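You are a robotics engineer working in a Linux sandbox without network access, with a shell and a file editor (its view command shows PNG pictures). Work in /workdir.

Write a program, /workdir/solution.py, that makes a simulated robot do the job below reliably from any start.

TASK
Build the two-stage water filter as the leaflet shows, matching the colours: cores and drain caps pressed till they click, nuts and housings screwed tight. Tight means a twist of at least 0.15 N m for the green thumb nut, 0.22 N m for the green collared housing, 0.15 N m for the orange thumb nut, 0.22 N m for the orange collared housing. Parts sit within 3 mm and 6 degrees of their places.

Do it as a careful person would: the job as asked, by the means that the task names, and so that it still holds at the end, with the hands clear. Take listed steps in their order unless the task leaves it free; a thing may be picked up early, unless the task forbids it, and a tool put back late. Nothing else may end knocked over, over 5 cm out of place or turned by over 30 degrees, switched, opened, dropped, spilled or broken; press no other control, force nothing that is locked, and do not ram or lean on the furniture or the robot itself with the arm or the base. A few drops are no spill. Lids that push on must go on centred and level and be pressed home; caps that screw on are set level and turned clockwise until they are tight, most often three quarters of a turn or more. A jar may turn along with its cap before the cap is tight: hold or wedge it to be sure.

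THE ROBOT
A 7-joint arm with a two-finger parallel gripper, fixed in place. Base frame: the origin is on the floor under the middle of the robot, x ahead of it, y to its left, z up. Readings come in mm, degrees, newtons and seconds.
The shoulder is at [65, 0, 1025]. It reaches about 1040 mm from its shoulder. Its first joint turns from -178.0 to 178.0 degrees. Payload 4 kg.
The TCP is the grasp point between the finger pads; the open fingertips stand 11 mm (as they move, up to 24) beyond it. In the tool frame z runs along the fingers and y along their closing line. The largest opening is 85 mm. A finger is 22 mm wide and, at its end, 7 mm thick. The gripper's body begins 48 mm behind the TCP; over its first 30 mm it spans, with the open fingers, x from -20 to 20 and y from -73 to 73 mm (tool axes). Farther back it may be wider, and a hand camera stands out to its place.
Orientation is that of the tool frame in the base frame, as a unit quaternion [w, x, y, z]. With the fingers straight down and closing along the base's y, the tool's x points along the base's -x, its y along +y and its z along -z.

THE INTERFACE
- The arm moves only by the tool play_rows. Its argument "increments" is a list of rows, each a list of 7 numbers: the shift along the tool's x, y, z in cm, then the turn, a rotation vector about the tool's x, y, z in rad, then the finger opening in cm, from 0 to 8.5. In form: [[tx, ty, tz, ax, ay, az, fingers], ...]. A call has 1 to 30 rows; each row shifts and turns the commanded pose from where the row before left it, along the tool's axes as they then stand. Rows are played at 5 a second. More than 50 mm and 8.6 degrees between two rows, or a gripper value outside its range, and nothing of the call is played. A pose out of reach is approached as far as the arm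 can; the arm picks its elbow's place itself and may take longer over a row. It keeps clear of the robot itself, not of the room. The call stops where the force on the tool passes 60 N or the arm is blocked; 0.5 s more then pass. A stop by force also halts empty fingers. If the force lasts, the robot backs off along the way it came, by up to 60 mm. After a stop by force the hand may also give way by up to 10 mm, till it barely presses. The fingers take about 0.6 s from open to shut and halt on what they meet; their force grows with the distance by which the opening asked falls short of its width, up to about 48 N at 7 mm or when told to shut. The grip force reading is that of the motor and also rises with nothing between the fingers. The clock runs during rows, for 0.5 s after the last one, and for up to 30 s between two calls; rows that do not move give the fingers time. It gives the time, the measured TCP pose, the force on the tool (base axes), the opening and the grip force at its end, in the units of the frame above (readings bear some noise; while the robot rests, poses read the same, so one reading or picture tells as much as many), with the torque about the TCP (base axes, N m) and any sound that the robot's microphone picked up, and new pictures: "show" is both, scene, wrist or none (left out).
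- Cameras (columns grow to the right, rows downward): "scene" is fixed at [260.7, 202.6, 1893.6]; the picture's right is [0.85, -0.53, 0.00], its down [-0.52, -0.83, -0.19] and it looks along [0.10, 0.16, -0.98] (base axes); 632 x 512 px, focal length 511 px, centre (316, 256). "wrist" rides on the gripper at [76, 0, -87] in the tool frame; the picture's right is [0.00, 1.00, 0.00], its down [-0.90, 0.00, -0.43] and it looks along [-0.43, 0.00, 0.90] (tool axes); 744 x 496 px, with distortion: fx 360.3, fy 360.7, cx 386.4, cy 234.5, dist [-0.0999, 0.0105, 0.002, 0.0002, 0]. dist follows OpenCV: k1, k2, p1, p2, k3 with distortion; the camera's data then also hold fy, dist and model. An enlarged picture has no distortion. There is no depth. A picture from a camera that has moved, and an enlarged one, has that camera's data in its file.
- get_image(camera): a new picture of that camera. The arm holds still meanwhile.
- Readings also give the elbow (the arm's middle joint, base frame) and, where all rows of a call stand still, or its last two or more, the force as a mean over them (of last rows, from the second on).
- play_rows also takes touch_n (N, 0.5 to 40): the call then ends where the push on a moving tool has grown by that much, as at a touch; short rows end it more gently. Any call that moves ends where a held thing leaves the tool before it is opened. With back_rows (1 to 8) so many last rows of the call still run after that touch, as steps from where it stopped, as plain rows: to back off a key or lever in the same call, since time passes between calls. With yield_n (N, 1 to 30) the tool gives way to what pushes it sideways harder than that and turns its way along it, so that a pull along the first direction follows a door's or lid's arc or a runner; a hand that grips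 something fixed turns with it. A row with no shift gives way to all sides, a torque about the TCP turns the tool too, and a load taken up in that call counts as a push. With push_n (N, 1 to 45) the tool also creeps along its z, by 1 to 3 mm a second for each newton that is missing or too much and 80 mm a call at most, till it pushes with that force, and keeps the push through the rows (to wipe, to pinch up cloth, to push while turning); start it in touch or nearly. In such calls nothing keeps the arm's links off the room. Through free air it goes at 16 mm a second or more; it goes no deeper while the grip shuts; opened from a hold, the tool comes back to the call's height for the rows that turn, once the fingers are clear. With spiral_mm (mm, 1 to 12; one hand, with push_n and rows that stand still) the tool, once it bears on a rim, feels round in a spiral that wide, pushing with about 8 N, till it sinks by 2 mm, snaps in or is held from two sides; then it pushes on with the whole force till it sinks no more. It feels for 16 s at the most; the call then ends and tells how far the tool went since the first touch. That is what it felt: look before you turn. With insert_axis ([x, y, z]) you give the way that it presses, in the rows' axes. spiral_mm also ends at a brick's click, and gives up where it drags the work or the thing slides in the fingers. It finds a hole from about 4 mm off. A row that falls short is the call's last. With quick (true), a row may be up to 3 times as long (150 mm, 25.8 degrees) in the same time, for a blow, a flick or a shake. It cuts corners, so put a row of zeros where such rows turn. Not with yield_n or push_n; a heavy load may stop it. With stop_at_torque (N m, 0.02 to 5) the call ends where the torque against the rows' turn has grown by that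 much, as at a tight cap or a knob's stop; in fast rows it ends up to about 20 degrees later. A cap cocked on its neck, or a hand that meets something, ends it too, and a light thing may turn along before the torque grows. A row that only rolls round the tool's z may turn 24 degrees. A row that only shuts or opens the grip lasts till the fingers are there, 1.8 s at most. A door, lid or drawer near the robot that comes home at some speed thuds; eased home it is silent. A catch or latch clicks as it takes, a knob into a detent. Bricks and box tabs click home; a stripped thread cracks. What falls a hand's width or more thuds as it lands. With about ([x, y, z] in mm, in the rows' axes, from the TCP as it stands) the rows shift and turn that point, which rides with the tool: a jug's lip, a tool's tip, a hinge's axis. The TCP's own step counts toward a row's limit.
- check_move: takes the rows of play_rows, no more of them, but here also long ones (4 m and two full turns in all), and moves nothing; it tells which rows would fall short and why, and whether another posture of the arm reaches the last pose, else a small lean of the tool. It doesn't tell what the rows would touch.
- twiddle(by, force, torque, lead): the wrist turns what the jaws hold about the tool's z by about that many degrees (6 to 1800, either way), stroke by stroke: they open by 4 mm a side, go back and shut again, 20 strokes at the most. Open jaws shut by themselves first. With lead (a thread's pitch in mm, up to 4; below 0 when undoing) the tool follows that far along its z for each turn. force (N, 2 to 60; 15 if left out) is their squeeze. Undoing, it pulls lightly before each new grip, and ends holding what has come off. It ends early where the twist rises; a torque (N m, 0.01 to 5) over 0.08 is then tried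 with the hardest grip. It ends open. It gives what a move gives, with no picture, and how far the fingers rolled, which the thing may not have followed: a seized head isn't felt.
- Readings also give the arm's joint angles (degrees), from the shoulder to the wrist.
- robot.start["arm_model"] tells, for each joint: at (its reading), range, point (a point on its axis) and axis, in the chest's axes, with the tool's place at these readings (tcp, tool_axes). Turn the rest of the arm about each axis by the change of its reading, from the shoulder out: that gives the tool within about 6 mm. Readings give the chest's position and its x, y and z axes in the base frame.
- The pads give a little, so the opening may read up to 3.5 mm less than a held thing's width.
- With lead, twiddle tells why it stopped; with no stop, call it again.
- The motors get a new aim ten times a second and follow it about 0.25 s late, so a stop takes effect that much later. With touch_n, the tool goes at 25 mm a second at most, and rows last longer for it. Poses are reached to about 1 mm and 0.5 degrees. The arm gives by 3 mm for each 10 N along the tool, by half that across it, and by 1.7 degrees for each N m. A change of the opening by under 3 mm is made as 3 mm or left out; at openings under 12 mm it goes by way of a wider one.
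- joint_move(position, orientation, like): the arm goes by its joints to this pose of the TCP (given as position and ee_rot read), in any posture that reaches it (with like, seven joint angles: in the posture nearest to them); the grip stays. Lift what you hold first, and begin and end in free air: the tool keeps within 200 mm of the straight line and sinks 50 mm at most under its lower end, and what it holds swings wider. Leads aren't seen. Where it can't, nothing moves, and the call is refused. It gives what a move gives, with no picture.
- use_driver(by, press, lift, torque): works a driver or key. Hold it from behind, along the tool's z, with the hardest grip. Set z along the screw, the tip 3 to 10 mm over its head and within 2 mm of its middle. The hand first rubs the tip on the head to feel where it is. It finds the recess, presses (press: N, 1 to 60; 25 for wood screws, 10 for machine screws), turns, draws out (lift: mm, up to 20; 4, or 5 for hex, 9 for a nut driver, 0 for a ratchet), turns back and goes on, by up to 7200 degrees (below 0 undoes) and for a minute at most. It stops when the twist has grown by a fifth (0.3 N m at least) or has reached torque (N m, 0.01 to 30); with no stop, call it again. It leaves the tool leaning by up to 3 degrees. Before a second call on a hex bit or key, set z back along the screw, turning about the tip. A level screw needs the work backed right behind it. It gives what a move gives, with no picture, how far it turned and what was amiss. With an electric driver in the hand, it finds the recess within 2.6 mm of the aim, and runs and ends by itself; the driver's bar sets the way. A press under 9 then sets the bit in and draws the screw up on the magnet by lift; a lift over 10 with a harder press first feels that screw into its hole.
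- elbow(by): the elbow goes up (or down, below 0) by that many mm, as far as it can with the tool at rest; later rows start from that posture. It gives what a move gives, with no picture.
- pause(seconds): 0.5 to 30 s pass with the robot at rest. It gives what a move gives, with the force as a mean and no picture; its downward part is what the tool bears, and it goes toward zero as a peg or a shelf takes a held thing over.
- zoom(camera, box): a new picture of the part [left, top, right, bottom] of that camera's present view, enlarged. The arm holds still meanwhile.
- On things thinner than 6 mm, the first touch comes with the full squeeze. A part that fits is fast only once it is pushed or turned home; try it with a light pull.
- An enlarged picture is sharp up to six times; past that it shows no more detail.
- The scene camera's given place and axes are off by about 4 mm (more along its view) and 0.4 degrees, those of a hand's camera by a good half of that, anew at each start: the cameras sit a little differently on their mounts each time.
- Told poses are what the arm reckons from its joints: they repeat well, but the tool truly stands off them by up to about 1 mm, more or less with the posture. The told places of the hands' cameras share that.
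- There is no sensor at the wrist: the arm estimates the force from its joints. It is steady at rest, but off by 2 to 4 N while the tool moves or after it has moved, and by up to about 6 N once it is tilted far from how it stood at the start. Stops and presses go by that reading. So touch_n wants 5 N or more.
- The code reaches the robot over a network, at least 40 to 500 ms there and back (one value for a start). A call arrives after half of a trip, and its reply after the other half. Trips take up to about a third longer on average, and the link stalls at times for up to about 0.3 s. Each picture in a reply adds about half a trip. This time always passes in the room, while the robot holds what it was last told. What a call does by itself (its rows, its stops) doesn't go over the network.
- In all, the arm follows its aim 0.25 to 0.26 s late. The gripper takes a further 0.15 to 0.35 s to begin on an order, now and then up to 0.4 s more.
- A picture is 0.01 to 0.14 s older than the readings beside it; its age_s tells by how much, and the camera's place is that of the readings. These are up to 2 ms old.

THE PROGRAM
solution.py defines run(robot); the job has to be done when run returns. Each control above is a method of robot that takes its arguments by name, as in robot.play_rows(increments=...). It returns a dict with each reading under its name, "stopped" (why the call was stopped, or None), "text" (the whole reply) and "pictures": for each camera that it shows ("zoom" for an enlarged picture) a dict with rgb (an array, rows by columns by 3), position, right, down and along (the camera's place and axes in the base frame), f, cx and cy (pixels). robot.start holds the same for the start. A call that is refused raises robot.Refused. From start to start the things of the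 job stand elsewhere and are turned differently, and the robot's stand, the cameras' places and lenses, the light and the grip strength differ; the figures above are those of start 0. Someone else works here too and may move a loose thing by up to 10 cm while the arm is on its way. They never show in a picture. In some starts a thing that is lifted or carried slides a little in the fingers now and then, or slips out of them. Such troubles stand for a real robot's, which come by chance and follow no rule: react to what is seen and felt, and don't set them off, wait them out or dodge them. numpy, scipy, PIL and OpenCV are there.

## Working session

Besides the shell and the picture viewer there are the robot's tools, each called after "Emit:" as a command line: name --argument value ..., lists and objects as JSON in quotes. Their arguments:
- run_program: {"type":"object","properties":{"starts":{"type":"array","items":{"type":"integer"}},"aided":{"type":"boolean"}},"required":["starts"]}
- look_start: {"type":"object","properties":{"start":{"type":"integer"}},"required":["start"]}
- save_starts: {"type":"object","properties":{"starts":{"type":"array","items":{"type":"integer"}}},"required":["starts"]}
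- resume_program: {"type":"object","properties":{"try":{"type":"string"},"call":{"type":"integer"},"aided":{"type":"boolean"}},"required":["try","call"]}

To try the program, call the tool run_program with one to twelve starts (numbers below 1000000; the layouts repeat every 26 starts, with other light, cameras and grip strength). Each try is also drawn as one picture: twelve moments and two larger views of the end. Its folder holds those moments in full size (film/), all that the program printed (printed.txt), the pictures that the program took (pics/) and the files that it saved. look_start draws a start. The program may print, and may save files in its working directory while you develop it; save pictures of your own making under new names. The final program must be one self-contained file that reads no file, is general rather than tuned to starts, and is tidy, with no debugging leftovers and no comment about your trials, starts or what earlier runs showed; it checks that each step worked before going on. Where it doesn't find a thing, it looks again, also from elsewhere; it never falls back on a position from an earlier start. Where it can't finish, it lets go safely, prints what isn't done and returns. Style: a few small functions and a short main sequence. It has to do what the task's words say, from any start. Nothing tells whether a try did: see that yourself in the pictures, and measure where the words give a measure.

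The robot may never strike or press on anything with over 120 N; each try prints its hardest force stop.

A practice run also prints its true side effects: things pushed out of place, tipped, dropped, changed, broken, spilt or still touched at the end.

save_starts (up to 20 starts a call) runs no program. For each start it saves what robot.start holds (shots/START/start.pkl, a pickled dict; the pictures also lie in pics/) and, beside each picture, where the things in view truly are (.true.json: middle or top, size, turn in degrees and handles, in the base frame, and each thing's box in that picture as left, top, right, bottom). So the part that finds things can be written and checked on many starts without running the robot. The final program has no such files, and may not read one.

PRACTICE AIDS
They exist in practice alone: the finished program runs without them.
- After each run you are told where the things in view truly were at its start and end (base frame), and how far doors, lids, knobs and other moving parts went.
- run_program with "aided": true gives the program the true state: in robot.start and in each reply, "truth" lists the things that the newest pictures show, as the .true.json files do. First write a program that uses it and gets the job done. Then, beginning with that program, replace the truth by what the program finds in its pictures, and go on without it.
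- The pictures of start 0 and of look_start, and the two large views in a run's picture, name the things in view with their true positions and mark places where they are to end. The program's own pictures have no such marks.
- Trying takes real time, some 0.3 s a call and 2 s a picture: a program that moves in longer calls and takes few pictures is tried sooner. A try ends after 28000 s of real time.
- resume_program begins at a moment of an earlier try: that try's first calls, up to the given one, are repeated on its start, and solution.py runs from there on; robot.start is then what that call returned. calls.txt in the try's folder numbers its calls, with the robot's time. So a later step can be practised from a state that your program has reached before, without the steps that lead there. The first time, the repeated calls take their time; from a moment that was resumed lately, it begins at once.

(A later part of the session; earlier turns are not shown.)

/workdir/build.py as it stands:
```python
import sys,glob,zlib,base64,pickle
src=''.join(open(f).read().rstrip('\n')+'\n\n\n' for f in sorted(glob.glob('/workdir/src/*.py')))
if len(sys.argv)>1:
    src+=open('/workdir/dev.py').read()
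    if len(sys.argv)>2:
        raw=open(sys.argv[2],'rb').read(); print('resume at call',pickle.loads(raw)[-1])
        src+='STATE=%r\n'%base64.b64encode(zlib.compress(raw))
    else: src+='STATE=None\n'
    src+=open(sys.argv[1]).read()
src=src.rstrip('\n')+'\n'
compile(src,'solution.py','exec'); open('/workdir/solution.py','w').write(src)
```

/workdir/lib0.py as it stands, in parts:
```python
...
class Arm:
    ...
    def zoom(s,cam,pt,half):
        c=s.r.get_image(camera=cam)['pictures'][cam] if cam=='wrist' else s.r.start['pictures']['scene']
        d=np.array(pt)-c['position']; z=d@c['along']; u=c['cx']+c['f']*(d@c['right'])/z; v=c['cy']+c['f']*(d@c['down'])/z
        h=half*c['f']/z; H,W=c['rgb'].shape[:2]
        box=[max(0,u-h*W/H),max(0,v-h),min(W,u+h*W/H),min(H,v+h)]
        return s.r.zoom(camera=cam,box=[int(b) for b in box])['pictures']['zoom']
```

Emit:
resume_program --try "069_start194" --call 586

```text
start 194: the program ran to its end; ended at 2128 s after 79 calls; force stops 0; side effects: none; picture: runs/072_start194/film.png
truly, at the start (base frame, mm): housing seal middle [687.0, 259.0, 760.0], turned -69.0 degrees; white felt pad middle [408.0, 663.0, 745.0], turned 66.0 degrees; black carbon disc middle [184.0, 636.0, 745.0], turned -84.0 degrees; white felt pad middle [456.0, 574.0, 745.0], turned -26.0 degrees; black carbon disc middle [115.0, 601.0, 745.0], turned -25.0 degrees; white felt pad middle [309.0, 308.0, 745.0], turned -90.0 degrees; housing seal middle [720.0, 173.0, 760.0], turned -69.0 degrees; yellow strainer disc middle [508.0, 512.0, 744.0], turned -22.0 degrees; blue softener ring middle [291.0, 470.0, 746.0], turned 126.0 degrees; blue softener ring middle [223.0, 522.0, 746.0], turned -96.0 degrees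; blue softener ring middle [192.0, 409.0, 746.0], turned -78.0 degrees; yellow strainer disc middle [377.0, 483.0, 744.0], turned 26.0 degrees; green core tube middle [577.0, 453.0, 752.0], turned 168.0 degrees; green thumb nut middle [393.0, 265.0, 745.0], turned 99.0 degrees; green collared housing middle [747.0, -28.0, 768.0], turned -173.0 degrees; red drain cap middle [568.0, 105.0, 747.0], turned -85.0 degrees
truly, at the end (base frame, mm): housing seal middle [522.0, 306.0, 786.0], turned -76.0 degrees; white felt pad middle [447.0, 380.0, 848.0], turned 65.0 degrees; black carbon disc middle [446.0, 381.0, 818.0], turned -86.0 degrees; white felt pad middle [448.0, 380.0, 828.0], turned -30.0 degrees; black carbon disc middle [447.0, 380.0, 838.0], turned -26.0 degrees; white felt pad middle [447.0, 380.0, 808.0], turned -91.0 degrees; housing seal middle [447.0, 381.0, 786.0], turned -66.0 degrees; yellow strainer disc middle [522.0, 305.0, 807.0], turned -23.0 degrees; blue softener ring middle [522.0, 305.0, 817.0], turned 125.0 degrees; blue softener ring middle [522.0, 306.0, 828.0], turned -96.0 degrees; blue softener ring middle [523.0, 306.0, 839.0], turned -75.0 degrees; yellow strainer disc middle [523.0, 306.0, 849.0], turned 26.0 degrees; green core tube middle [447.0, 380.0, 827.0], turned 134.0 degrees; green thumb nut middle [447.0, 380.0, 858.0], turned -5.0 degrees; green collared housing middle [447.0, 380.0, 837.0], turned 118.0 degrees; red drain cap middle [447.0, 380.0, 884.0], turned -88.0 degrees
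Trouble with the red cap of the orange stage: the red cap does not go into its place.
```

```bash
cd /workdir; grep -v "  fit [0-9]" runs/072_start194/log.txt | cut -c1-190 | tail -62; python3 build.py; grep -c "development hooks\|STATE\|pickle\|truth" solution.py; awk 'length>120' solution.py | wc -l; cp solution.py /tmp/solution_073.py; rm -rf /tmp/src_073; cp -r src /tmp/src_073; diff solution.py /tmp/solution_069.py
```

```text
    617 play 5  t 2022.5 [515.2, 324.6, 971.7] F [-2.0, 0.0, -2.2] gap 21.6 48.4 q [ 52  62 -13  43  52 112  52]  
 > set_down
    618 play 23  t 2028.1 [232.0, 470.3, 789.4] F [-1.9, 0.7, 0.5] gap 21.6 48.5 q [ 22  68 -58  86  22  55  89]  
    619 play 8 {'touch_n': 6} t 2030.5 [231.9, 469.9, 768.2] F [-1.2, 0.4, 3.5] gap 21.6 48.9 q [ 22  70 -56  86  23  53  90]  
    620 play 17 {'touch_n': 6} t 2032.3 [232.0, 469.7, 768.3] F [-1.2, 0.7, 0.5] gap 21.6 49.1 q [ 22  70 -56  86  23  53  90] stopped in row 5: TOUCH 
    621 play 2  t 2033.8 [231.9, 469.8, 768.2] F [-1.5, 1.0, -0.1] gap 31.5 0.1 q [ 22  70 -56  86  23  53  90]  
    622 play 4  t 2035.5 [231.9, 470.7, 838.3] F [-0.5, 0.5, -1.1] gap 31.5 0.1 q [ 21  64 -60  85  20  59  88]  
 > approach red cap
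    623 play 7  t 2038.6 [273.1, 456.9, 825.6] F [-1.0, 1.7, -0.6] gap 84.9 0.1 q [ 18  67 -60  81  20  63  93]  
 < approach merit 5.4 ylr [159.6  36.   -0. ] held [ 6.6  0.  26.2] cpu 1.5
 > free_hand
    626 play 2  t 2042.3 [273.1, 456.9, 825.8] F [-1.0, 1.8, -0.6] gap 84.9 0.1 q [ 18  67 -60  81  20  63  93]  
    627 play 2  t 2043.6 [273.1, 456.9, 825.7] F [-1.0, 1.8, -0.6] gap 84.9 0.0 q [ 18  67 -60  81  20  63  93]  
    628 play 4  t 2045.3 [272.8, 456.2, 895.1] F [-1.7, 1.1, 0.1] gap 84.9 0.0 q [ 17  61 -63  79  17  69  91]  
    629 play 7  t 2047.6 [272.9, 456.8, 1030.2] F [-0.2, 0.4, -0.6] gap 84.9 0.1 q [ 18  52 -67  67  10  85  88]  
    630 join 0  t 2053.0 [273.3, 456.9, 1030.3] F [-1.4, 0.5, 0.1] gap 84.9 0.0 q [63 28 -3 73  1 79  0]  
 > take_stock
    631 play 15  t 2056.9 [520.9, 303.9, 938.3] F [-1.1, -0.2, -0.1] gap 84.9 0.1 q [34 38  2 72 -1 70 27]  
      loc 46 red cap [524.9 302.6 880.9] tilt 8.8 of 1 share 0.37
      loc 47 red cap [525.2 302.8 883.7] tilt 5.0 of 2 share 0.39
      loc 48 red cap [526.8 303.  884.8] tilt 12.9 of 9 share 0.42
   stage None
 > approach red cap
    633 play 30  t 2065.9 [168.3, 493.2, 827.6] F [-1.7, -0.4, -0.1] gap 84.9 0.1 q [ 109   52   23   82   16   64 -122]  
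    634 play 2  t 2067.1 [168.3, 493.6, 827.8] F [-1.8, -0.1, 0.2] gap 84.9 0.1 q [ 109   52   23   82   16   64 -122]  
 < approach merit 5.4 ylr [-16.8  36.   -0. ] held [ 6.3  0.  26.6] cpu 1.4
 > take
    637 play 7  t 2072.5 [205.8, 479.2, 813.7] F [-0.8, -1.1, -0.1] gap 32.4 0.0 q [ 106   51   24   88   19   56 -119]  
    638 play 2  t 2073.7 [205.8, 479.1, 813.5] F [-0.7, -1.1, 0.0] gap 32.4 0.0 q [ 106   51   24   88   19   56 -119]  
    639 play 2  t 2075.0 [206.6, 478.1, 812.5] F [-0.4, 0.4, 1.2] gap 32.4 0.1 q [ 107   51   24   89   20   55 -120]  
    640 play 2  t 2076.2 [206.4, 479.6, 812.6] F [-0.8, 0.1, 0.3] gap 32.4 0.2 q [ 107   51   24   89   20   55 -120]  
    641 play 10 {'touch_n': 8} t 2079.1 [206.5, 479.7, 768.2] F [-1.1, -0.4, 0.0] gap 32.4 0.0 q [ 107   56   24   89   19   51 -122]  
    642 play 2  t 2080.7 [206.5, 479.7, 768.3] F [-1.3, -0.6, 0.9] gap 21.6 49.6 q [ 107   56   24   89   19   50 -122]  
    643 play 6 {'touch_n': 20} t 2082.8 [206.6, 479.9, 793.5] F [-0.7, -0.8, 0.1] gap 21.6 48.9 q [ 107   53   24   89   19   53 -120]  
 < take merit 5.4 ylr [-16.8  35.9   0.1] held [ 5.9  0.5 27.2] cpu 0.0
 > deliver
    644 play 30  t 2089.9 [505.1, 376.5, 941.9] F [0.1, 1.4, 0.3] gap 21.6 48.4 q [ 22  57  -1  47 -33  97 -58]  
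    645 play 7  t 2092.2 [535.8, 295.1, 929.6] F [0.0, 1.7, 1.7] gap 21.6 48.5 q [ 10  64  -4  44 -38 106 -52]  
 > in_hand
 < in_hand merit 5.4 ylr [-40.  -52.3   0.1] held [ 5.9  0.6 27.1] cpu 0.1
    647 play 2  t 2094.2 [536.1, 294.4, 912.0] F [-0.1, 1.7, 1.3] gap 21.6 48.5 q [  9  65  -5  45 -38 104 -50]  
    648 play 2  t 2095.4 [535.4, 293.3, 911.6] F [0.4, 0.9, 1.1] gap 21.6 49.1 q [  9  65  -5  46 -38 104 -49]  
    649 play 2  t 2096.6 [535.3, 293.4, 911.5] F [0.4, 0.8, 1.1] gap 21.6 48.2 q [  9  65  -5  46 -38 104 -49]  
    650 play 2  t 2097.9 [535.5, 294.6, 911.6] F [-0.1, -0.5, 0.2] gap 21.6 48.7 q [  9  65  -5  45 -38 104 -50]  
    651 play 4 {'touch_n': 7} t 2099.6 [536.0, 293.8, 905.9] F [0.4, 1.0, 1.1] gap 21.6 48.7 q [  9  66  -5  46 -38 103 -48] stopped in row 4: TOUCH 
    652 play 9 {'push_n': 10, 'spiral_mm': 4} t 2102.4 [535.9, 293.6, 900.1] F [-1.3, 0.9, 1.6] gap 21.6 48.4 q [  9  67  -5  44 -38 104 -49] stopped in row 9: it sank and bears again, or is
          | stopped in row 9: it sank and bears again, or is held from two sides; the commanded pose is now the measured one
    653 play 2  t 2104.1 [535.9, 293.6, 900.1] F [-0.8, 1.3, 0.7] gap 32.4 0.0 q [  9  67  -5  44 -38 104 -49]  
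    654 play 4  t 2105.8 [536.4, 294.0, 970.2] F [0.4, 0.6, -0.8] gap 32.4 0.0 q [  9  63  -6  40 -39 110 -55]  
    655 play 19  t 2111.3 [521.7, 305.7, 951.2] F [-1.2, -0.9, 0.5] gap 85.2 0.1 q [30 38 -7 71  4 72 -6]  
      loc 66 red cap [522.3 305.6 879.6] tilt 0.9 of 1 share 1.00
   stage [0.6 0.  2.6] tilt 0.9 1.00
    657 play 2  t 2113.8 [521.7, 305.6, 951.0] F [-1.2, -0.9, 0.4] gap 5.7 0.1 q [30 38 -7 71  4 72 -6]  
    658 play 3  t 2115.4 [521.8, 305.6, 921.5] F [-0.2, -0.9, -0.4] gap 5.7 0.0 q [30 39 -6 74  4 68 -6]  
    659 play 2  t 2116.7 [521.8, 305.4, 922.8] F [0.2, -0.4, 0.2] gap 5.7 0.0 q [30 39 -6 74  4 68 -7]  
    660 play 2 {'touch_n': 7} t 2118.2 [521.9, 305.5, 916.4] F [-0.7, -0.9, 1.1] gap 3.9 0.1 q [30 40 -6 74  4 67 -7] stopped in row 2: TOUCH 
    661 play 9 {'push_n': 20} t 2120.8 [521.7, 305.2, 915.0] F [-5.8, -3.6, 19.7] gap 3.9 0.4 q [30 39 -6 75  4 66 -7]  snap
    662 play 2  t 2122.8 [522.1, 306.1, 915.0] F [-1.2, 0.0, 2.0] gap 15.3 0.2 q [30 40 -6 74  4 66 -7]  
    663 play 4  t 2124.4 [522.2, 306.6, 972.3] F [0.1, -0.6, -0.3] gap 15.3 0.1 q [30 37 -6 68  4 75 -6]  
    664 play 6  t 2127.7 [521.9, 305.3, 937.0] F [-0.8, 0.0, 1.2] gap 85.2 0.0 q [30 38 -6 72  4 70 -6]  
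      loc 67 red cap [521.8 305.4 878.1] tilt 0.5 of 1 share 0.99
   stage [ 0.2 -0.1  1.1] tilt 0.5 0.99
0
0
190,192d189
<     def swap_ends(self):
<         self.pose = swung(self.pose, turn(self.pose[:3, 0], 180), self.middle)
< 
992a990,994
>     def measure(self, part, shifts, turns=()):
>         """The part as an enlarged picture shows it near where it is expected."""
>         view = self.look_at(hull_points(part.kind, part.pose, 4 + 2 * np.abs(shifts).max()))
>         return Part(part.kind, *fit(view, part.kind, part.pose, shifts, turns))
> 
1262,1277d1263
< def examine(arm, bench, part):
<     """A loose part as an enlarged picture shows it. A cap looks much the same on its side, so both ways are tried."""
<     kind, view = part.kind, arm.look_at(hull_points(part.kind, part.pose, 8))
< 
<     def fitted(pose):
<         turns = [3 * Z, np.cross(pose[:3, 2], Z)] if Part(kind, pose).tilt > 45 else []
<         return Part(kind, *fit(view, kind, pose, [2 * X, 2 * Y, 0.4 * Z], turns))
< 
<     seen = fitted(part.pose)
<     if kind is not CAP or seen.score > 0.9:
<         return seen
<     others = [centred(kind, seen.middle, bench.table, rest, towards)
<               for rest in kind.rests for towards in (range(0, 180, 15) if rest[0] else [0])]
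<     return max([seen, *map(fitted, others)], key=lambda other: other.score)
< 
< 
1279,1283c1265
<     """Looks at a part from close by and brings its pose up to date. Gives None if it is no longer there.
< 
<     The two ends of a lying cap look alike, so its top stays the end that it was taken to be.
<     """
<     axis = part.pose[:3, 2]
---
>     """Looks at a part from close by and brings its pose up to date. Gives None if it is no longer there."""
1289c1271,1272
<     seen = examine(arm, bench, part)
---
>     axis = part.pose[:3, 2]
>     seen = arm.measure(part, [2 * X, 2 * Y, 0.4 * Z], [3 * Z, np.cross(axis, Z)] if part.tilt > 45 else [])
1297,1298d1279
<     if part.kind is CAP and part.pose[:3, 2] @ axis < -0.5:
<         part.swap_ends()
1472,1475c1453
<     """Lays a held nut or cap on free table and turns it over there, by way of its rim.
< 
<     One that lies on its side need only be taken by its other end next time.
<     """
---
>     """Lays a held nut or cap on free table and turns it over there, by way of its rim."""
1479,1482c1457
<     laid, _ = approach(arm, bench, kind, near=bench.loose[-1].middle)
<     if laid.tilt > 45:
<         laid.swap_ends()
<         return
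---
>     upright, _ = approach(arm, bench, kind, near=bench.loose[-1].middle)
1484,1486c1459,1461
<     yaw = max(range(0, 360, 10), key=lambda yaw: min(room_for_hand(arm, bench, grasp, laid)
<                                                      for grasp in quarter_turn(laid, yaw, *heights)))
<     part = laid
---
>     yaw = max(range(0, 360, 10), key=lambda yaw: min(room_for_hand(arm, bench, grasp, upright)
>                                                      for grasp in quarter_turn(upright, yaw, *heights)))
>     part = upright
1492c1467
<     part.pose = laid.pose
---
>     part.pose = upright.pose
```

Emit:
run_program --starts '[235,236,238,240,241,242,243,247,249,251,253,255]'

```text
start 235: the program ran to its end; ended at 1817 s after 596 calls; force stops 0; side effects: none; picture: runs/073_start235/film.png
truly, at the start (base frame, mm): housing seal middle [557.0, 153.0, 760.0], turned -47.0 degrees; white felt pad middle [492.0, 379.0, 745.0], turned 146.0 degrees; black carbon disc middle [360.0, 511.0, 745.0], turned -56.0 degrees; white felt pad middle [337.0, 439.0, 745.0], turned -99.0 degrees; black carbon disc middle [282.0, 605.0, 745.0], turned 69.0 degrees; white felt pad middle [203.0, 535.0, 745.0], turned 177.0 degrees; housing seal middle [619.0, 85.0, 760.0], turned -47.0 degrees; yellow strainer disc middle [80.0, 581.0, 744.0], turned -27.0 degrees; blue softener ring middle [353.0, 164.0, 746.0], turned 92.0 degrees; blue softener ring middle [257.0, 472.0, 746.0], turned -128.0 degrees; blue softener ring middle [253.0, 366.0, 746.0], turned 3.0 degrees; yellow strainer disc middle [384.0, 245.0, 744.0], turned -1.0 degrees; green core tube middle [728.0, 227.0, 752.0], turned -44.0 degrees; green thumb nut middle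 [430.0, 457.0, 745.0], turned 0.0 degrees; green collared housing middle [465.0, 47.0, 768.0], turned -141.0 degrees; red drain cap middle [424.0, 186.0, 747.0], turned -37.0 degrees
truly, at the end (base frame, mm): housing seal middle [412.0, 346.0, 786.0], turned -47.0 degrees; white felt pad middle [412.0, 345.0, 808.0], turned 144.0 degrees; black carbon disc middle [412.0, 345.0, 818.0], turned -58.0 degrees; white felt pad middle [411.0, 346.0, 828.0], turned -103.0 degrees; black carbon disc middle [412.0, 345.0, 838.0], turned 72.0 degrees; white felt pad middle [412.0, 346.0, 848.0], turned 178.0 degrees; housing seal middle [487.0, 271.0, 786.0], turned -53.0 degrees; yellow strainer disc middle [487.0, 271.0, 849.0], turned -27.0 degrees; blue softener ring middle [486.0, 271.0, 817.0], turned 92.0 degrees; blue softener ring middle [487.0, 270.0, 839.0], turned -128.0 degrees; blue softener ring middle [487.0, 270.0, 828.0], turned 4.0 degrees; yellow strainer disc middle [486.0, 270.0, 807.0], turned 2.0 degrees; green core tube middle [412.0, 345.0, 827.0], turned -170.0 degrees; green thumb nut middle [412.0, 345.0, 858.0], turned -99.0 degrees; green collared housing middle [412.0, 345.0, 837.0], turned 117.0 degrees; red drain cap middle [486.0, 270.0, 884.0], turned -37.0 degrees
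Trouble with the yellow disc of the orange stage: the fingers missed the yellow disc.
The filter is built.

start 236: the program ran to its end; ended at 1700 s after 613 calls; force stops 0; side effects: none; picture: runs/073_start236/film.png
truly, at the start (base frame, mm): housing seal middle [589.0, 184.0, 760.0], turned -47.0 degrees; white felt pad middle [331.0, 375.0, 745.0], turned 19.0 degrees; black carbon disc middle [124.0, 575.0, 745.0], turned 8.0 degrees; white felt pad middle [514.0, 476.0, 745.0], turned 43.0 degrees; black carbon disc middle [245.0, 515.0, 745.0], turned -147.0 degrees; white felt pad middle [225.0, 594.0, 745.0], turned -173.0 degrees; housing seal middle [651.0, 116.0, 760.0], turned -47.0 degrees; yellow strainer disc middle [228.0, 421.0, 744.0], turned -138.0 degrees; blue softener ring middle [87.0, 638.0, 746.0], turned 106.0 degrees; blue softener ring middle [350.0, 554.0, 746.0], turned -21.0 degrees; blue softener ring middle [183.0, 494.0, 746.0], turned 144.0 degrees; yellow strainer disc middle [440.0, 541.0, 744.0], turned 4.0 degrees; green core tube middle [444.0, 181.0, 752.0], turned -129.0 degrees; green thumb nut middle [544.0, 104.0, 745.0], turned -151.0 degrees; green collared housing middle [760.0, 253.0, 768.0], turned 29.0 degrees; red drain cap middle [671.0, 40.0, 747.0], turned -125.0 degrees
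truly, at the end (base frame, mm): housing seal middle [447.0, 381.0, 786.0], turned -49.0 degrees; white felt pad middle [446.0, 380.0, 828.0], turned 15.0 degrees; black carbon disc middle [448.0, 380.0, 838.0], turned 11.0 degrees; white felt pad middle [447.0, 381.0, 808.0], turned 40.0 degrees; black carbon disc middle [447.0, 381.0, 818.0], turned -147.0 degrees; white felt pad middle [447.0, 380.0, 848.0], turned -168.0 degrees; housing seal middle [522.0, 306.0, 786.0], turned -46.0 degrees; yellow strainer disc middle [521.0, 305.0, 849.0], turned -119.0 degrees; blue softener ring middle [522.0, 305.0, 839.0], turned 106.0 degrees; blue softener ring middle [521.0, 306.0, 817.0], turned -26.0 degrees; blue softener ring middle [521.0, 305.0, 828.0], turned 137.0 degrees; green core tube middle [447.0, 380.0, 827.0], turned -107.0 degrees; green thumb nut middle [447.0, 380.0, 858.0], turned 104.0 degrees; green collared housing middle [447.0, 380.0, 837.0], turned 169.0 degrees; red drain cap middle [447.0, 380.0, 884.0], turned -125.0 degrees; orange core tube middle [522.0, 305.0, 827.0], turned -66.0 degrees
Trouble with the yellow disc of the orange stage: the arm stopped in row 7: the held thing left the tool.
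The filter is built.

start 238: the program ran to its end; ended at 1848 s after 605 calls; force stops 0; side effects: none; picture: runs/073_start238/film.png
truly, at the start (base frame, mm): housing seal middle [405.0, 245.0, 760.0], turned -54.0 degrees; white felt pad middle [138.0, 676.0, 745.0], turned 114.0 degrees; black carbon disc middle [244.0, 550.0, 745.0], turned 38.0 degrees; white felt pad middle [88.0, 403.0, 745.0], turned 75.0 degrees; black carbon disc middle [73.0, 735.0, 745.0], turned -174.0 degrees; white felt pad middle [-71.0, 640.0, 745.0], turned -62.0 degrees; housing seal middle [459.0, 170.0, 760.0], turned -54.0 degrees; yellow strainer disc middle [341.0, 573.0, 744.0], turned -154.0 degrees; blue softener ring middle [274.0, 282.0, 746.0], turned -153.0 degrees; blue softener ring middle [56.0, 650.0, 746.0], turned 79.0 degrees; blue softener ring middle [170.0, 608.0, 746.0], turned -49.0 degrees; yellow strainer disc middle [33.0, 528.0, 744.0], turned -10.0 degrees; green core tube middle [556.0, 97.0, 752.0], turned -87.0 degrees; green thumb nut middle [132.0, 449.0, 745.0], turned 142.0 degrees; green collared housing middle [646.0, 367.0, 768.0], turned 17.0 degrees; red drain cap middle [463.0, 499.0, 747.0], turned -55.0 degrees
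truly, at the end (base frame, mm): housing seal middle [306.0, 452.0, 786.0], turned -52.0 degrees; white felt pad middle [306.0, 452.0, 808.0], turned 114.0 degrees; black carbon disc middle [305.0, 452.0, 818.0], turned 38.0 degrees; white felt pad middle [306.0, 451.0, 848.0], turned 96.0 degrees; black carbon disc middle [305.0, 452.0, 838.0], turned -176.0 degrees; white felt pad middle [305.0, 452.0, 828.0], turned -64.0 degrees; housing seal middle [381.0, 377.0, 786.0], turned -53.0 degrees; blue softener ring middle [380.0, 377.0, 839.0], turned -155.0 degrees; blue softener ring middle [381.0, 377.0, 817.0], turned 77.0 degrees; blue softener ring middle [380.0, 377.0, 828.0], turned -49.0 degrees; yellow strainer disc middle [381.0, 377.0, 849.0], turned -12.0 degrees; green thumb nut middle [305.0, 451.0, 858.0], turned 59.0 degrees; green collared housing middle [305.0, 451.0, 837.0], turned -167.0 degrees; red drain cap middle [380.0, 376.0, 884.0], turned -56.0 degrees; orange core tube middle [380.0, 376.0, 827.0], turned -141.0 degrees; orange thumb nut middle [380.0, 376.0, 858.0], turned 92.0 degrees
Trouble with the black disc of the green stage: the fingers missed the black disc.
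The filter is built.

start 240: the program ran to its end; ended at 1791 s after 640 calls; force stops 0; side effects: none; picture: runs/073_start240/film.png
truly, at the start (base frame, mm): housing seal middle [535.0, 228.0, 760.0], turned -46.0 degrees; white felt pad middle [374.0, 555.0, 745.0], turned -147.0 degrees; black carbon disc middle [85.0, 716.0, 745.0], turned -40.0 degrees; white felt pad middle [379.0, 281.0, 745.0], turned -114.0 degrees; black carbon disc middle [181.0, 776.0, 745.0], turned 179.0 degrees; white felt pad middle [348.0, 665.0, 745.0], turned 102.0 degrees; housing seal middle [599.0, 162.0, 760.0], turned -46.0 degrees; yellow strainer disc middle [96.0, 561.0, 744.0], turned -8.0 degrees; blue softener ring middle [449.0, 592.0, 746.0], turned -59.0 degrees; blue softener ring middle [305.0, 365.0, 746.0], turned -43.0 degrees; blue softener ring middle [289.0, 603.0, 746.0], turned -20.0 degrees; yellow strainer disc middle [218.0, 395.0, 744.0], turned -29.0 degrees; green core tube middle [507.0, 502.0, 752.0], turned -46.0 degrees; green thumb nut middle [569.0, 371.0, 745.0], turned -117.0 degrees; green collared housing middle [747.0, 354.0, 768.0], turned 121.0 degrees; red drain cap middle [255.0, 347.0, 747.0], turned 161.0 degrees
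truly, at the end (base frame, mm): housing seal middle [377.0, 451.0, 786.0], turned -51.0 degrees; white felt pad middle [377.0, 451.0, 808.0], turned -146.0 degrees; black carbon disc middle [376.0, 452.0, 818.0], turned -38.0 degrees; white felt pad middle [377.0, 452.0, 828.0], turned -110.0 degrees; black carbon disc middle [376.0, 452.0, 838.0], turned -175.0 degrees; white felt pad middle [376.0, 452.0, 848.0], turned 104.0 degrees; housing seal middle [452.0, 377.0, 786.0], turned 105.0 degrees; blue softener ring middle [452.0, 376.0, 828.0], turned -59.0 degrees; blue softener ring middle [452.0, 376.0, 817.0], turned -45.0 degrees; blue softener ring middle [452.0, 376.0, 839.0], turned -22.0 degrees; yellow strainer disc middle [451.0, 377.0, 849.0], turned -29.0 degrees; green core tube middle [376.0, 451.0, 827.0], turned -46.0 degrees; green thumb nut middle [376.0, 451.0, 858.0], turned 122.0 degrees; green collared housing middle [376.0, 451.0, 837.0], turned 149.0 degrees; red drain cap middle [451.0, 376.0, 884.0], turned 162.0 degrees; orange thumb nut middle [451.0, 376.0, 858.0], turned 119.0 degrees
Trouble with the black disc of the green stage: the fingers missed the black disc.
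The filter is built.

start 241: the program ran to its end; ended at 1642 s after 574 calls; force stops 0; side effects: none; picture: runs/073_start241/film.png
truly, at the start (base frame, mm): housing seal middle [471.0, 253.0, 760.0], turned -41.0 degrees; white felt pad middle [16.0, 734.0, 745.0], turned 47.0 degrees; black carbon disc middle [48.0, 613.0, 745.0], turned -4.0 degrees; white felt pad middle [119.0, 583.0, 745.0], turned -11.0 degrees; black carbon disc middle [204.0, 801.0, 745.0], turned -98.0 degrees; white felt pad middle [277.0, 509.0, 745.0], turned 101.0 degrees; housing seal middle [540.0, 193.0, 760.0], turned -41.0 degrees; yellow strainer disc middle [240.0, 587.0, 744.0], turned 147.0 degrees; blue softener ring middle [361.0, 235.0, 746.0], turned -117.0 degrees; blue softener ring middle [187.0, 336.0, 746.0], turned -120.0 degrees; blue softener ring middle [344.0, 742.0, 746.0], turned 5.0 degrees; yellow strainer disc middle [173.0, 646.0, 744.0], turned 159.0 degrees; green core tube middle [742.0, 252.0, 753.0], turned 42.0 degrees; green thumb nut middle [256.0, 295.0, 745.0], turned 179.0 degrees; green collared housing middle [638.0, 141.0, 768.0], turned 141.0 degrees; red drain cap middle [151.0, 524.0, 747.0], turned -15.0 degrees
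truly, at the end (base frame, mm): housing seal middle [341.0, 416.0, 786.0], turned -59.0 degrees; white felt pad middle [340.0, 415.0, 848.0], turned 38.0 degrees; black carbon disc middle [341.0, 417.0, 818.0], turned -5.0 degrees; white felt pad middle [341.0, 416.0, 808.0], turned -19.0 degrees; black carbon disc middle [341.0, 416.0, 838.0], turned -99.0 degrees; white felt pad middle [341.0, 417.0, 828.0], turned 100.0 degrees; housing seal middle [417.0, 341.0, 786.0], turned -41.0 degrees; yellow strainer disc middle [415.0, 341.0, 849.0], turned 81.0 degrees; blue softener ring middle [415.0, 341.0, 828.0], turned -135.0 degrees; blue softener ring middle [415.0, 341.0, 817.0], turned -134.0 degrees; blue softener ring middle [416.0, 341.0, 839.0], turned -59.0 degrees; green thumb nut middle [341.0, 416.0, 858.0], turned 56.0 degrees; green collared housing middle [341.0, 416.0, 837.0], turned -15.0 degrees; red drain cap middle [341.0, 416.0, 884.0], turned -16.0 degrees; orange thumb nut middle [416.0, 341.0, 858.0], turned -95.0 degrees; orange collared housing middle [416.0, 341.0, 837.0], turned -88.0 degrees
The filter is built.

start 242: the program ran to its end; ended at 1822 s after 623 calls; force stops 0; side effects: none; picture: runs/073_start242/film.png
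truly, at the start (base frame, mm): housing seal middle [506.0, 331.0, 760.0], turned -44.0 degrees; white felt pad middle [295.0, 769.0, 745.0], turned 134.0 degrees; black carbon disc middle [409.0, 351.0, 745.0], turned -178.0 degrees; white felt pad middle [126.0, 657.0, 745.0], turned 162.0 degrees; black carbon disc middle [208.0, 552.0, 745.0], turned 168.0 degrees; white felt pad middle [325.0, 657.0, 745.0], turned -30.0 degrees; housing seal middle [571.0, 266.0, 760.0], turned -44.0 degrees; yellow strainer disc middle [291.0, 585.0, 744.0], turned 96.0 degrees; blue softener ring middle [428.0, 616.0, 746.0], turned -78.0 degrees; blue softener ring middle [358.0, 709.0, 746.0], turned 37.0 degrees; blue softener ring middle [194.0, 719.0, 746.0], turned 1.0 degrees; yellow strainer disc middle [45.0, 629.0, 744.0], turned 97.0 degrees; green core tube middle [640.0, 453.0, 752.0], turned 108.0 degrees; green thumb nut middle [170.0, 596.0, 745.0], turned -50.0 degrees; green collared housing middle [607.0, 123.0, 768.0], turned 109.0 degrees; red drain cap middle [233.0, 497.0, 747.0], turned -109.0 degrees
truly, at the end (base frame, mm): housing seal middle [377.0, 523.0, 786.0], turned 70.0 degrees; white felt pad middle [376.0, 522.0, 848.0], turned 134.0 degrees; black carbon disc middle [377.0, 522.0, 838.0], turned 172.0 degrees; white felt pad middle [377.0, 522.0, 808.0], turned 156.0 degrees; black carbon disc middle [377.0, 522.0, 818.0], turned 169.0 degrees; white felt pad middle [377.0, 521.0, 828.0], turned -24.0 degrees; housing seal middle [452.0, 447.0, 786.0], turned -50.0 degrees; yellow strainer disc middle [450.0, 446.0, 849.0], turned 98.0 degrees; blue softener ring middle [451.0, 447.0, 817.0], turned -80.0 degrees; blue softener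 ring middle [451.0, 447.0, 839.0], turned 37.0 degrees; blue softener ring middle [451.0, 446.0, 828.0], turned -1.0 degrees; green core tube middle [376.0, 522.0, 827.0], turned -97.0 degrees; green thumb nut middle [376.0, 522.0, 858.0], turned 177.0 degrees; green collared housing middle [376.0, 522.0, 837.0], turned -168.0 degrees; red drain cap middle [376.0, 522.0, 884.0], turned -109.0 degrees; orange thumb nut middle [451.0, 447.0, 858.0], turned -48.0 degrees
Trouble with the yellow disc of the orange stage: the yellow disc slipped from the fingers.
Trouble with the yellow disc of the orange stage: the fingers missed the yellow disc.
The filter is built.

start 243: the program ran to its end; ended at 1841 s after 681 calls; force stops 0; side effects: none; picture: runs/073_start243/film.png
truly, at the start (base frame, mm): housing seal middle [511.0, 253.0, 760.0], turned -45.0 degrees; white felt pad middle [397.0, 568.0, 745.0], turned -70.0 degrees; black carbon disc middle [423.0, 737.0, 745.0], turned 28.0 degrees; white felt pad middle [487.0, 545.0, 745.0], turned 165.0 degrees; black carbon disc middle [161.0, 755.0, 745.0], turned -54.0 degrees; white felt pad middle [215.0, 424.0, 745.0], turned 61.0 degrees; housing seal middle [576.0, 188.0, 760.0], turned -45.0 degrees; yellow strainer disc middle [250.0, 478.0, 744.0], turned -139.0 degrees; blue softener ring middle [182.0, 548.0, 746.0], turned -154.0 degrees; blue softener ring middle [298.0, 353.0, 746.0], turned -144.0 degrees; blue softener ring middle [587.0, 425.0, 746.0], turned -135.0 degrees; yellow strainer disc middle [39.0, 682.0, 744.0], turned 162.0 degrees; green core tube middle [422.0, 183.0, 752.0], turned -41.0 degrees; green thumb nut middle [256.0, 720.0, 745.0], turned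 -21.0 degrees; green collared housing middle [672.0, 352.0, 768.0], turned -148.0 degrees; red drain cap middle [526.0, 151.0, 747.0], turned -37.0 degrees
truly, at the end (base frame, mm): housing seal middle [376.0, 452.0, 786.0], turned -48.0 degrees; white felt pad middle [376.0, 452.0, 828.0], turned -77.0 degrees; black carbon disc middle [376.0, 452.0, 838.0], turned 27.0 degrees; white felt pad middle [377.0, 451.0, 848.0], turned 164.0 degrees; black carbon disc middle [377.0, 452.0, 818.0], turned -56.0 degrees; housing seal middle [451.0, 377.0, 786.0], turned -52.0 degrees; yellow strainer disc middle [452.0, 376.0, 849.0], turned -140.0 degrees; blue softener ring middle [451.0, 377.0, 817.0], turned -151.0 degrees; blue softener ring middle [451.0, 377.0, 828.0], turned -146.0 degrees; blue softener ring middle [451.0, 376.0, 839.0], turned -139.0 degrees; green core tube middle [376.0, 451.0, 827.0], turned -169.0 degrees; green thumb nut middle [376.0, 451.0, 858.0], turned 170.0 degrees; green collared housing middle [376.0, 451.0, 837.0], turned 133.0 degrees; red drain cap middle [451.0, 376.0, 884.0], turned -38.0 degrees; orange thumb nut middle [451.0, 376.0, 858.0], turned 29.0 degrees; orange collared housing middle [451.0, 376.0, 837.0], turned -35.0 degrees
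Trouble with the black seal of the orange stage: the black seal does not go down.
Trouble with the black seal of the orange stage: the fingers missed the seal's wall.
The filter is built.

start 247: the program ran to its end; ended at 1756 s after 574 calls; force stops 0; side effects: none; picture: runs/073_start247/film.png
truly, at the start (base frame, mm): housing seal middle [406.0, 231.0, 760.0], turned -44.0 degrees; white felt pad middle [0.0, 526.0, 745.0], turned -52.0 degrees; black carbon disc middle [303.0, 660.0, 745.0], turned -21.0 degrees; white felt pad middle [-60.0, 600.0, 745.0], turned -136.0 degrees; black carbon disc middle [93.0, 557.0, 745.0], turned 90.0 degrees; white felt pad middle [5.0, 804.0, 745.0], turned 137.0 degrees; housing seal middle [472.0, 167.0, 760.0], turned -44.0 degrees; yellow strainer disc middle [18.0, 623.0, 744.0], turned 123.0 degrees; blue softener ring middle [245.0, 349.0, 746.0], turned -123.0 degrees; blue softener ring middle [189.0, 595.0, 746.0], turned -133.0 degrees; blue softener ring middle [174.0, 412.0, 746.0], turned -162.0 degrees; yellow strainer disc middle [96.0, 758.0, 744.0], turned -136.0 degrees; green core tube middle [285.0, 270.0, 752.0], turned -176.0 degrees; green thumb nut middle [472.0, 459.0, 745.0], turned -10.0 degrees; green collared housing middle [578.0, 419.0, 768.0], turned 32.0 degrees; red drain cap middle [71.0, 477.0, 747.0], turned 48.0 degrees
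truly, at the end (base frame, mm): housing seal middle [270.0, 487.0, 786.0], turned -50.0 degrees; white felt pad middle [271.0, 486.0, 828.0], turned -61.0 degrees; black carbon disc middle [270.0, 487.0, 838.0], turned -23.0 degrees; white felt pad middle [271.0, 487.0, 808.0], turned -133.0 degrees; black carbon disc middle [269.0, 486.0, 818.0], turned 89.0 degrees; white felt pad middle [270.0, 487.0, 848.0], turned 135.0 degrees; housing seal middle [345.0, 412.0, 786.0], turned -48.0 degrees; blue softener ring middle [345.0, 412.0, 839.0], turned -124.0 degrees; blue softener ring middle [345.0, 412.0, 817.0], turned -132.0 degrees; blue softener ring middle [344.0, 412.0, 828.0], turned -161.0 degrees; yellow strainer disc middle [345.0, 412.0, 849.0], turned -136.0 degrees; green core tube middle [270.0, 486.0, 827.0], turned -60.0 degrees; green thumb nut middle [270.0, 486.0, 858.0], turned -107.0 degrees; green collared housing middle [270.0, 486.0, 837.0], turned 153.0 degrees; red drain cap middle [345.0, 412.0, 884.0], turned 47.0 degrees; orange thumb nut middle [345.0, 412.0, 858.0], turned 102.0 degrees
The filter is built.

start 249: the program ran to its end; ended at 1938 s after 647 calls; force stops 0; side effects: none; picture: runs/073_start249/film.png
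truly, at the start (base frame, mm): housing seal middle [514.0, 316.0, 760.0], turned -45.0 degrees; white felt pad middle [560.0, 513.0, 745.0], turned 36.0 degrees; black carbon disc middle [242.0, 594.0, 745.0], turned -43.0 degrees; white felt pad middle [474.0, 587.0, 745.0], turned -9.0 degrees; black carbon disc middle [205.0, 647.0, 745.0], turned 164.0 degrees; white felt pad middle [394.0, 702.0, 745.0], turned -71.0 degrees; housing seal middle [579.0, 251.0, 760.0], turned -45.0 degrees; yellow strainer disc middle [309.0, 809.0, 744.0], turned -124.0 degrees; blue softener ring middle [328.0, 625.0, 746.0], turned -69.0 degrees; blue softener ring middle [279.0, 712.0, 746.0], turned -129.0 degrees; blue softener ring middle [296.0, 343.0, 746.0], turned 44.0 degrees; yellow strainer disc middle [124.0, 611.0, 744.0], turned 41.0 degrees; green core tube middle [421.0, 586.0, 754.0], turned -82.0 degrees; green thumb nut middle [108.0, 703.0, 745.0], turned -128.0 degrees; green collared housing middle [365.0, 309.0, 768.0], turned 52.0 degrees; red drain cap middle [713.0, 353.0, 747.0], turned 169.0 degrees
truly, at the end (base frame, mm): housing seal middle [377.0, 522.0, 786.0], turned -40.0 degrees; white felt pad middle [376.0, 522.0, 808.0], turned 38.0 degrees; black carbon disc middle [376.0, 522.0, 838.0], turned -44.0 degrees; white felt pad middle [376.0, 522.0, 828.0], turned -15.0 degrees; black carbon disc middle [377.0, 522.0, 818.0], turned 165.0 degrees; white felt pad middle [377.0, 522.0, 848.0], turned -72.0 degrees; housing seal middle [452.0, 447.0, 786.0], turned -72.0 degrees; yellow strainer disc middle [450.0, 446.0, 849.0], turned -124.0 degrees; blue softener ring middle [451.0, 447.0, 817.0], turned -69.0 degrees; blue softener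 ring middle [451.0, 446.0, 839.0], turned -130.0 degrees; blue softener ring middle [451.0, 446.0, 828.0], turned 46.0 degrees; yellow strainer disc middle [451.0, 446.0, 807.0], turned 41.0 degrees; green core tube middle [376.0, 522.0, 827.0], turned 136.0 degrees; green thumb nut middle [376.0, 522.0, 858.0], turned 129.0 degrees; green collared housing middle [376.0, 522.0, 837.0], turned 177.0 degrees; red drain cap middle [451.0, 447.0, 884.0], turned 169.0 degrees
Trouble with the black seal of the orange stage: the arm stopped in row 7: the held thing left the tool.
The filter is built.

start 251: the program ran to its end; ended at 1632 s after 590 calls; force stops 1, the hardest at 60 N; side effects: none; picture: runs/073_start251/film.png
truly, at the start (base frame, mm): housing seal middle [254.0, -547.0, 760.0], turned -142.0 degrees; white felt pad middle [581.0, -143.0, 745.0], turned -172.0 degrees; black carbon disc middle [570.0, -526.0, 745.0], turned 56.0 degrees; white felt pad middle [306.0, -428.0, 745.0], turned -26.0 degrees; black carbon disc middle [434.0, -264.0, 745.0], turned 178.0 degrees; white felt pad middle [592.0, -392.0, 745.0], turned 94.0 degrees; housing seal middle [181.0, -603.0, 760.0], turned -142.0 degrees; yellow strainer disc middle [519.0, -346.0, 744.0], turned -120.0 degrees; blue softener ring middle [623.0, -74.0, 746.0], turned -119.0 degrees; blue softener ring middle [750.0, -251.0, 746.0], turned -108.0 degrees; blue softener ring middle [589.0, -308.0, 746.0], turned -123.0 degrees; yellow strainer disc middle [619.0, -225.0, 744.0], turned -80.0 degrees; green core tube middle [416.0, -565.0, 754.0], turned -120.0 degrees; green thumb nut middle [667.0, -280.0, 745.0], turned 139.0 degrees; green collared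 housing middle [385.0, -775.0, 768.0], turned 169.0 degrees; red drain cap middle [378.0, -350.0, 747.0], turned -114.0 degrees
truly, at the end (base frame, mm): housing seal middle [376.0, -522.0, 786.0], turned -143.0 degrees; white felt pad middle [451.0, -447.0, 848.0], turned -173.0 degrees; black carbon disc middle [451.0, -448.0, 838.0], turned 55.0 degrees; white felt pad middle [451.0, -447.0, 808.0], turned -26.0 degrees; black carbon disc middle [451.0, -448.0, 818.0], turned 177.0 degrees; white felt pad middle [452.0, -447.0, 828.0], turned 96.0 degrees; housing seal middle [451.0, -447.0, 786.0], turned -143.0 degrees; blue softener ring middle [376.0, -522.0, 828.0], turned -121.0 degrees; blue softener ring middle [376.0, -521.0, 839.0], turned -109.0 degrees; blue softener ring middle [376.0, -522.0, 817.0], turned -123.0 degrees; yellow strainer disc middle [376.0, -521.0, 849.0], turned -80.0 degrees; green core tube middle [451.0, -447.0, 827.0], turned 120.0 degrees; green thumb nut middle [451.0, -447.0, 858.0], turned 62.0 degrees; green collared housing middle [451.0, -447.0, 837.0], turned 16.0 degrees; red drain cap middle [376.0, -522.0, 884.0], turned -114.0 degrees; orange thumb nut middle [376.0, -522.0, 858.0], turned -32.0 degrees
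The filter is built.

start 253: the program ran to its end; ended at 1782 s after 587 calls; force stops 0; side effects: none; picture: runs/073_start253/film.png
truly, at the start (base frame, mm): housing seal middle [475.0, 288.0, 760.0], turned -45.0 degrees; white felt pad middle [30.0, 648.0, 745.0], turned -63.0 degrees; black carbon disc middle [94.0, 581.0, 745.0], turned -149.0 degrees; white felt pad middle [242.0, 429.0, 745.0], turned 54.0 degrees; black carbon disc middle [238.0, 560.0, 745.0], turned -15.0 degrees; white felt pad middle [422.0, 555.0, 745.0], turned -7.0 degrees; housing seal middle [540.0, 223.0, 760.0], turned -45.0 degrees; yellow strainer disc middle [266.0, 700.0, 744.0], turned 178.0 degrees; blue softener ring middle [98.0, 776.0, 746.0], turned 160.0 degrees; blue softener ring middle [-33.0, 616.0, 746.0], turned -124.0 degrees; blue softener ring middle [147.0, 672.0, 746.0], turned 128.0 degrees; yellow strainer disc middle [182.0, 470.0, 744.0], turned 8.0 degrees; green core tube middle [740.0, 380.0, 752.0], turned 137.0 degrees; green thumb nut middle [296.0, 392.0, 745.0], turned 56.0 degrees; green collared housing middle [557.0, 419.0, 768.0], turned -118.0 degrees; red drain cap middle [258.0, 319.0, 747.0], turned -8.0 degrees
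truly, at the end (base frame, mm): housing seal middle [341.0, 487.0, 786.0], turned -43.0 degrees; white felt pad middle [341.0, 486.0, 808.0], turned -60.0 degrees; black carbon disc middle [341.0, 487.0, 818.0], turned -149.0 degrees; white felt pad middle [340.0, 487.0, 828.0], turned 52.0 degrees; black carbon disc middle [341.0, 487.0, 838.0], turned -16.0 degrees; white felt pad middle [341.0, 487.0, 848.0], turned -3.0 degrees; housing seal middle [416.0, 412.0, 786.0], turned -44.0 degrees; yellow strainer disc middle [415.0, 412.0, 849.0], turned 177.0 degrees; blue softener ring middle [415.0, 412.0, 839.0], turned 160.0 degrees; blue softener ring middle [415.0, 412.0, 817.0], turned -124.0 degrees; blue softener ring middle [416.0, 412.0, 828.0], turned 125.0 degrees; green core tube middle [341.0, 486.0, 827.0], turned -171.0 degrees; green thumb nut middle [341.0, 486.0, 858.0], turned -112.0 degrees; green collared housing middle [341.0, 486.0, 837.0], turned 122.0 degrees; red drain cap middle [416.0, 412.0, 884.0], turned -10.0 degrees; orange core tube middle [416.0, 412.0, 827.0], turned -93.0 degrees
Trouble with the blue disc of the orange stage: the fingers missed the blue disc.
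The filter is built.

start 255: the program ran to its end; ended at 1887 s after 705 calls; force stops 0; side effects: none; picture: runs/073_start255/film.png
truly, at the start (base frame, mm): housing seal middle [467.0, 293.0, 760.0], turned -50.0 degrees; white felt pad middle [229.0, 357.0, 745.0], turned 101.0 degrees; black carbon disc middle [323.0, 696.0, 745.0], turned -131.0 degrees; white felt pad middle [258.0, 583.0, 745.0], turned 14.0 degrees; black carbon disc middle [208.0, 791.0, 745.0], turned 153.0 degrees; white felt pad middle [214.0, 506.0, 745.0], turned 165.0 degrees; housing seal middle [526.0, 223.0, 760.0], turned -50.0 degrees; yellow strainer disc middle [14.0, 596.0, 744.0], turned 96.0 degrees; blue softener ring middle [42.0, 702.0, 746.0], turned 172.0 degrees; blue softener ring middle [142.0, 827.0, 746.0], turned -95.0 degrees; blue softener ring middle [434.0, 528.0, 746.0], turned 77.0 degrees; yellow strainer disc middle [264.0, 429.0, 744.0], turned -169.0 degrees; green core tube middle [672.0, 172.0, 752.0], turned 20.0 degrees; green thumb nut middle [315.0, 377.0, 745.0], turned -112.0 degrees; green collared housing middle [635.0, 391.0, 768.0], turned -103.0 degrees; red drain cap middle [312.0, 308.0, 747.0], turned -163.0 degrees
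truly, at the end (base frame, mm): housing seal middle [416.0, 412.0, 786.0], turned -51.0 degrees; white felt pad middle [340.0, 486.0, 828.0], turned 109.0 degrees; black carbon disc middle [340.0, 487.0, 818.0], turned -130.0 degrees; white felt pad middle [341.0, 487.0, 848.0], turned 13.0 degrees; black carbon disc middle [341.0, 487.0, 838.0], turned -84.0 degrees; white felt pad middle [341.0, 487.0, 808.0], turned 165.0 degrees; housing seal middle [341.0, 487.0, 786.0], turned 97.0 degrees; yellow strainer disc middle [415.0, 412.0, 807.0], turned 107.0 degrees; blue softener ring middle [416.0, 411.0, 817.0], turned 172.0 degrees; blue softener ring middle [416.0, 412.0, 839.0], turned -96.0 degrees; blue softener ring middle [415.0, 411.0, 828.0], turned 75.0 degrees; yellow strainer disc middle [415.0, 411.0, 849.0], turned -169.0 degrees; green core tube middle [341.0, 486.0, 827.0], turned 125.0 degrees; green thumb nut middle [341.0, 486.0, 858.0], turned 106.0 degrees; green collared housing middle [341.0, 486.0, 837.0], turned 135.0 degrees; red drain cap middle [416.0, 412.0, 884.0], turned -165.0 degrees
Trouble with the white disc of the green stage: the fingers missed the white disc.
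Trouble with the black disc of the green stage: the arm stopped in row 9: the held thing left the tool.
The filter is built.
```

```bash
cd /workdir; python3 - <<'E'
import cv2,glob,numpy as np,os
T=[]
for r in sorted(glob.glob('runs/073_start*')):
    fs=sorted(glob.glob(r+'/pics/*zoom.png'),key=lambda f:int(os.path.basename(f).split('_')[0]))
    im=cv2.imread(r+'/film.png')[600:,640:]
    im=cv2.resize(im,(480,300),interpolation=cv2.INTER_AREA); cv2.putText(im,r[-3:],(20,24),0,.8,(255,255,255),2); T.append(im)
cv2.imwrite('/tmp/ends.png',np.vstack([np.hstack(T[i:i+3]) for i in range(0,12,3)]))
E
ls runs/073_start251 runs/073_start251/film; cat runs/073_start251/printed.txt; grep -v "play_rows$\|zoom$\|get_image$\|joint_move$\|twiddle$" runs/073_start251/calls.txt | head; cmp solution.py runs/073_start251/solution.py && echo "same file as tested"
```

```text
runs/073_start251:
calls.txt
film
film.png
pics
printed.txt
solution.py

runs/073_start251/film:
00_0s.png
01_45s.png
02_103s.png
03_152s.png
04_243s.png
05_346s.png
06_538s.png
07_741s.png
08_984s.png
09_1181s.png
10_1467s.png
11_1632s.png
The filter is built.
220 433.5 s pause
221 434.6 s pause
222 435.6 s pause
294 554.0 s pause
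365 667.8 s pause
same file as tested
```

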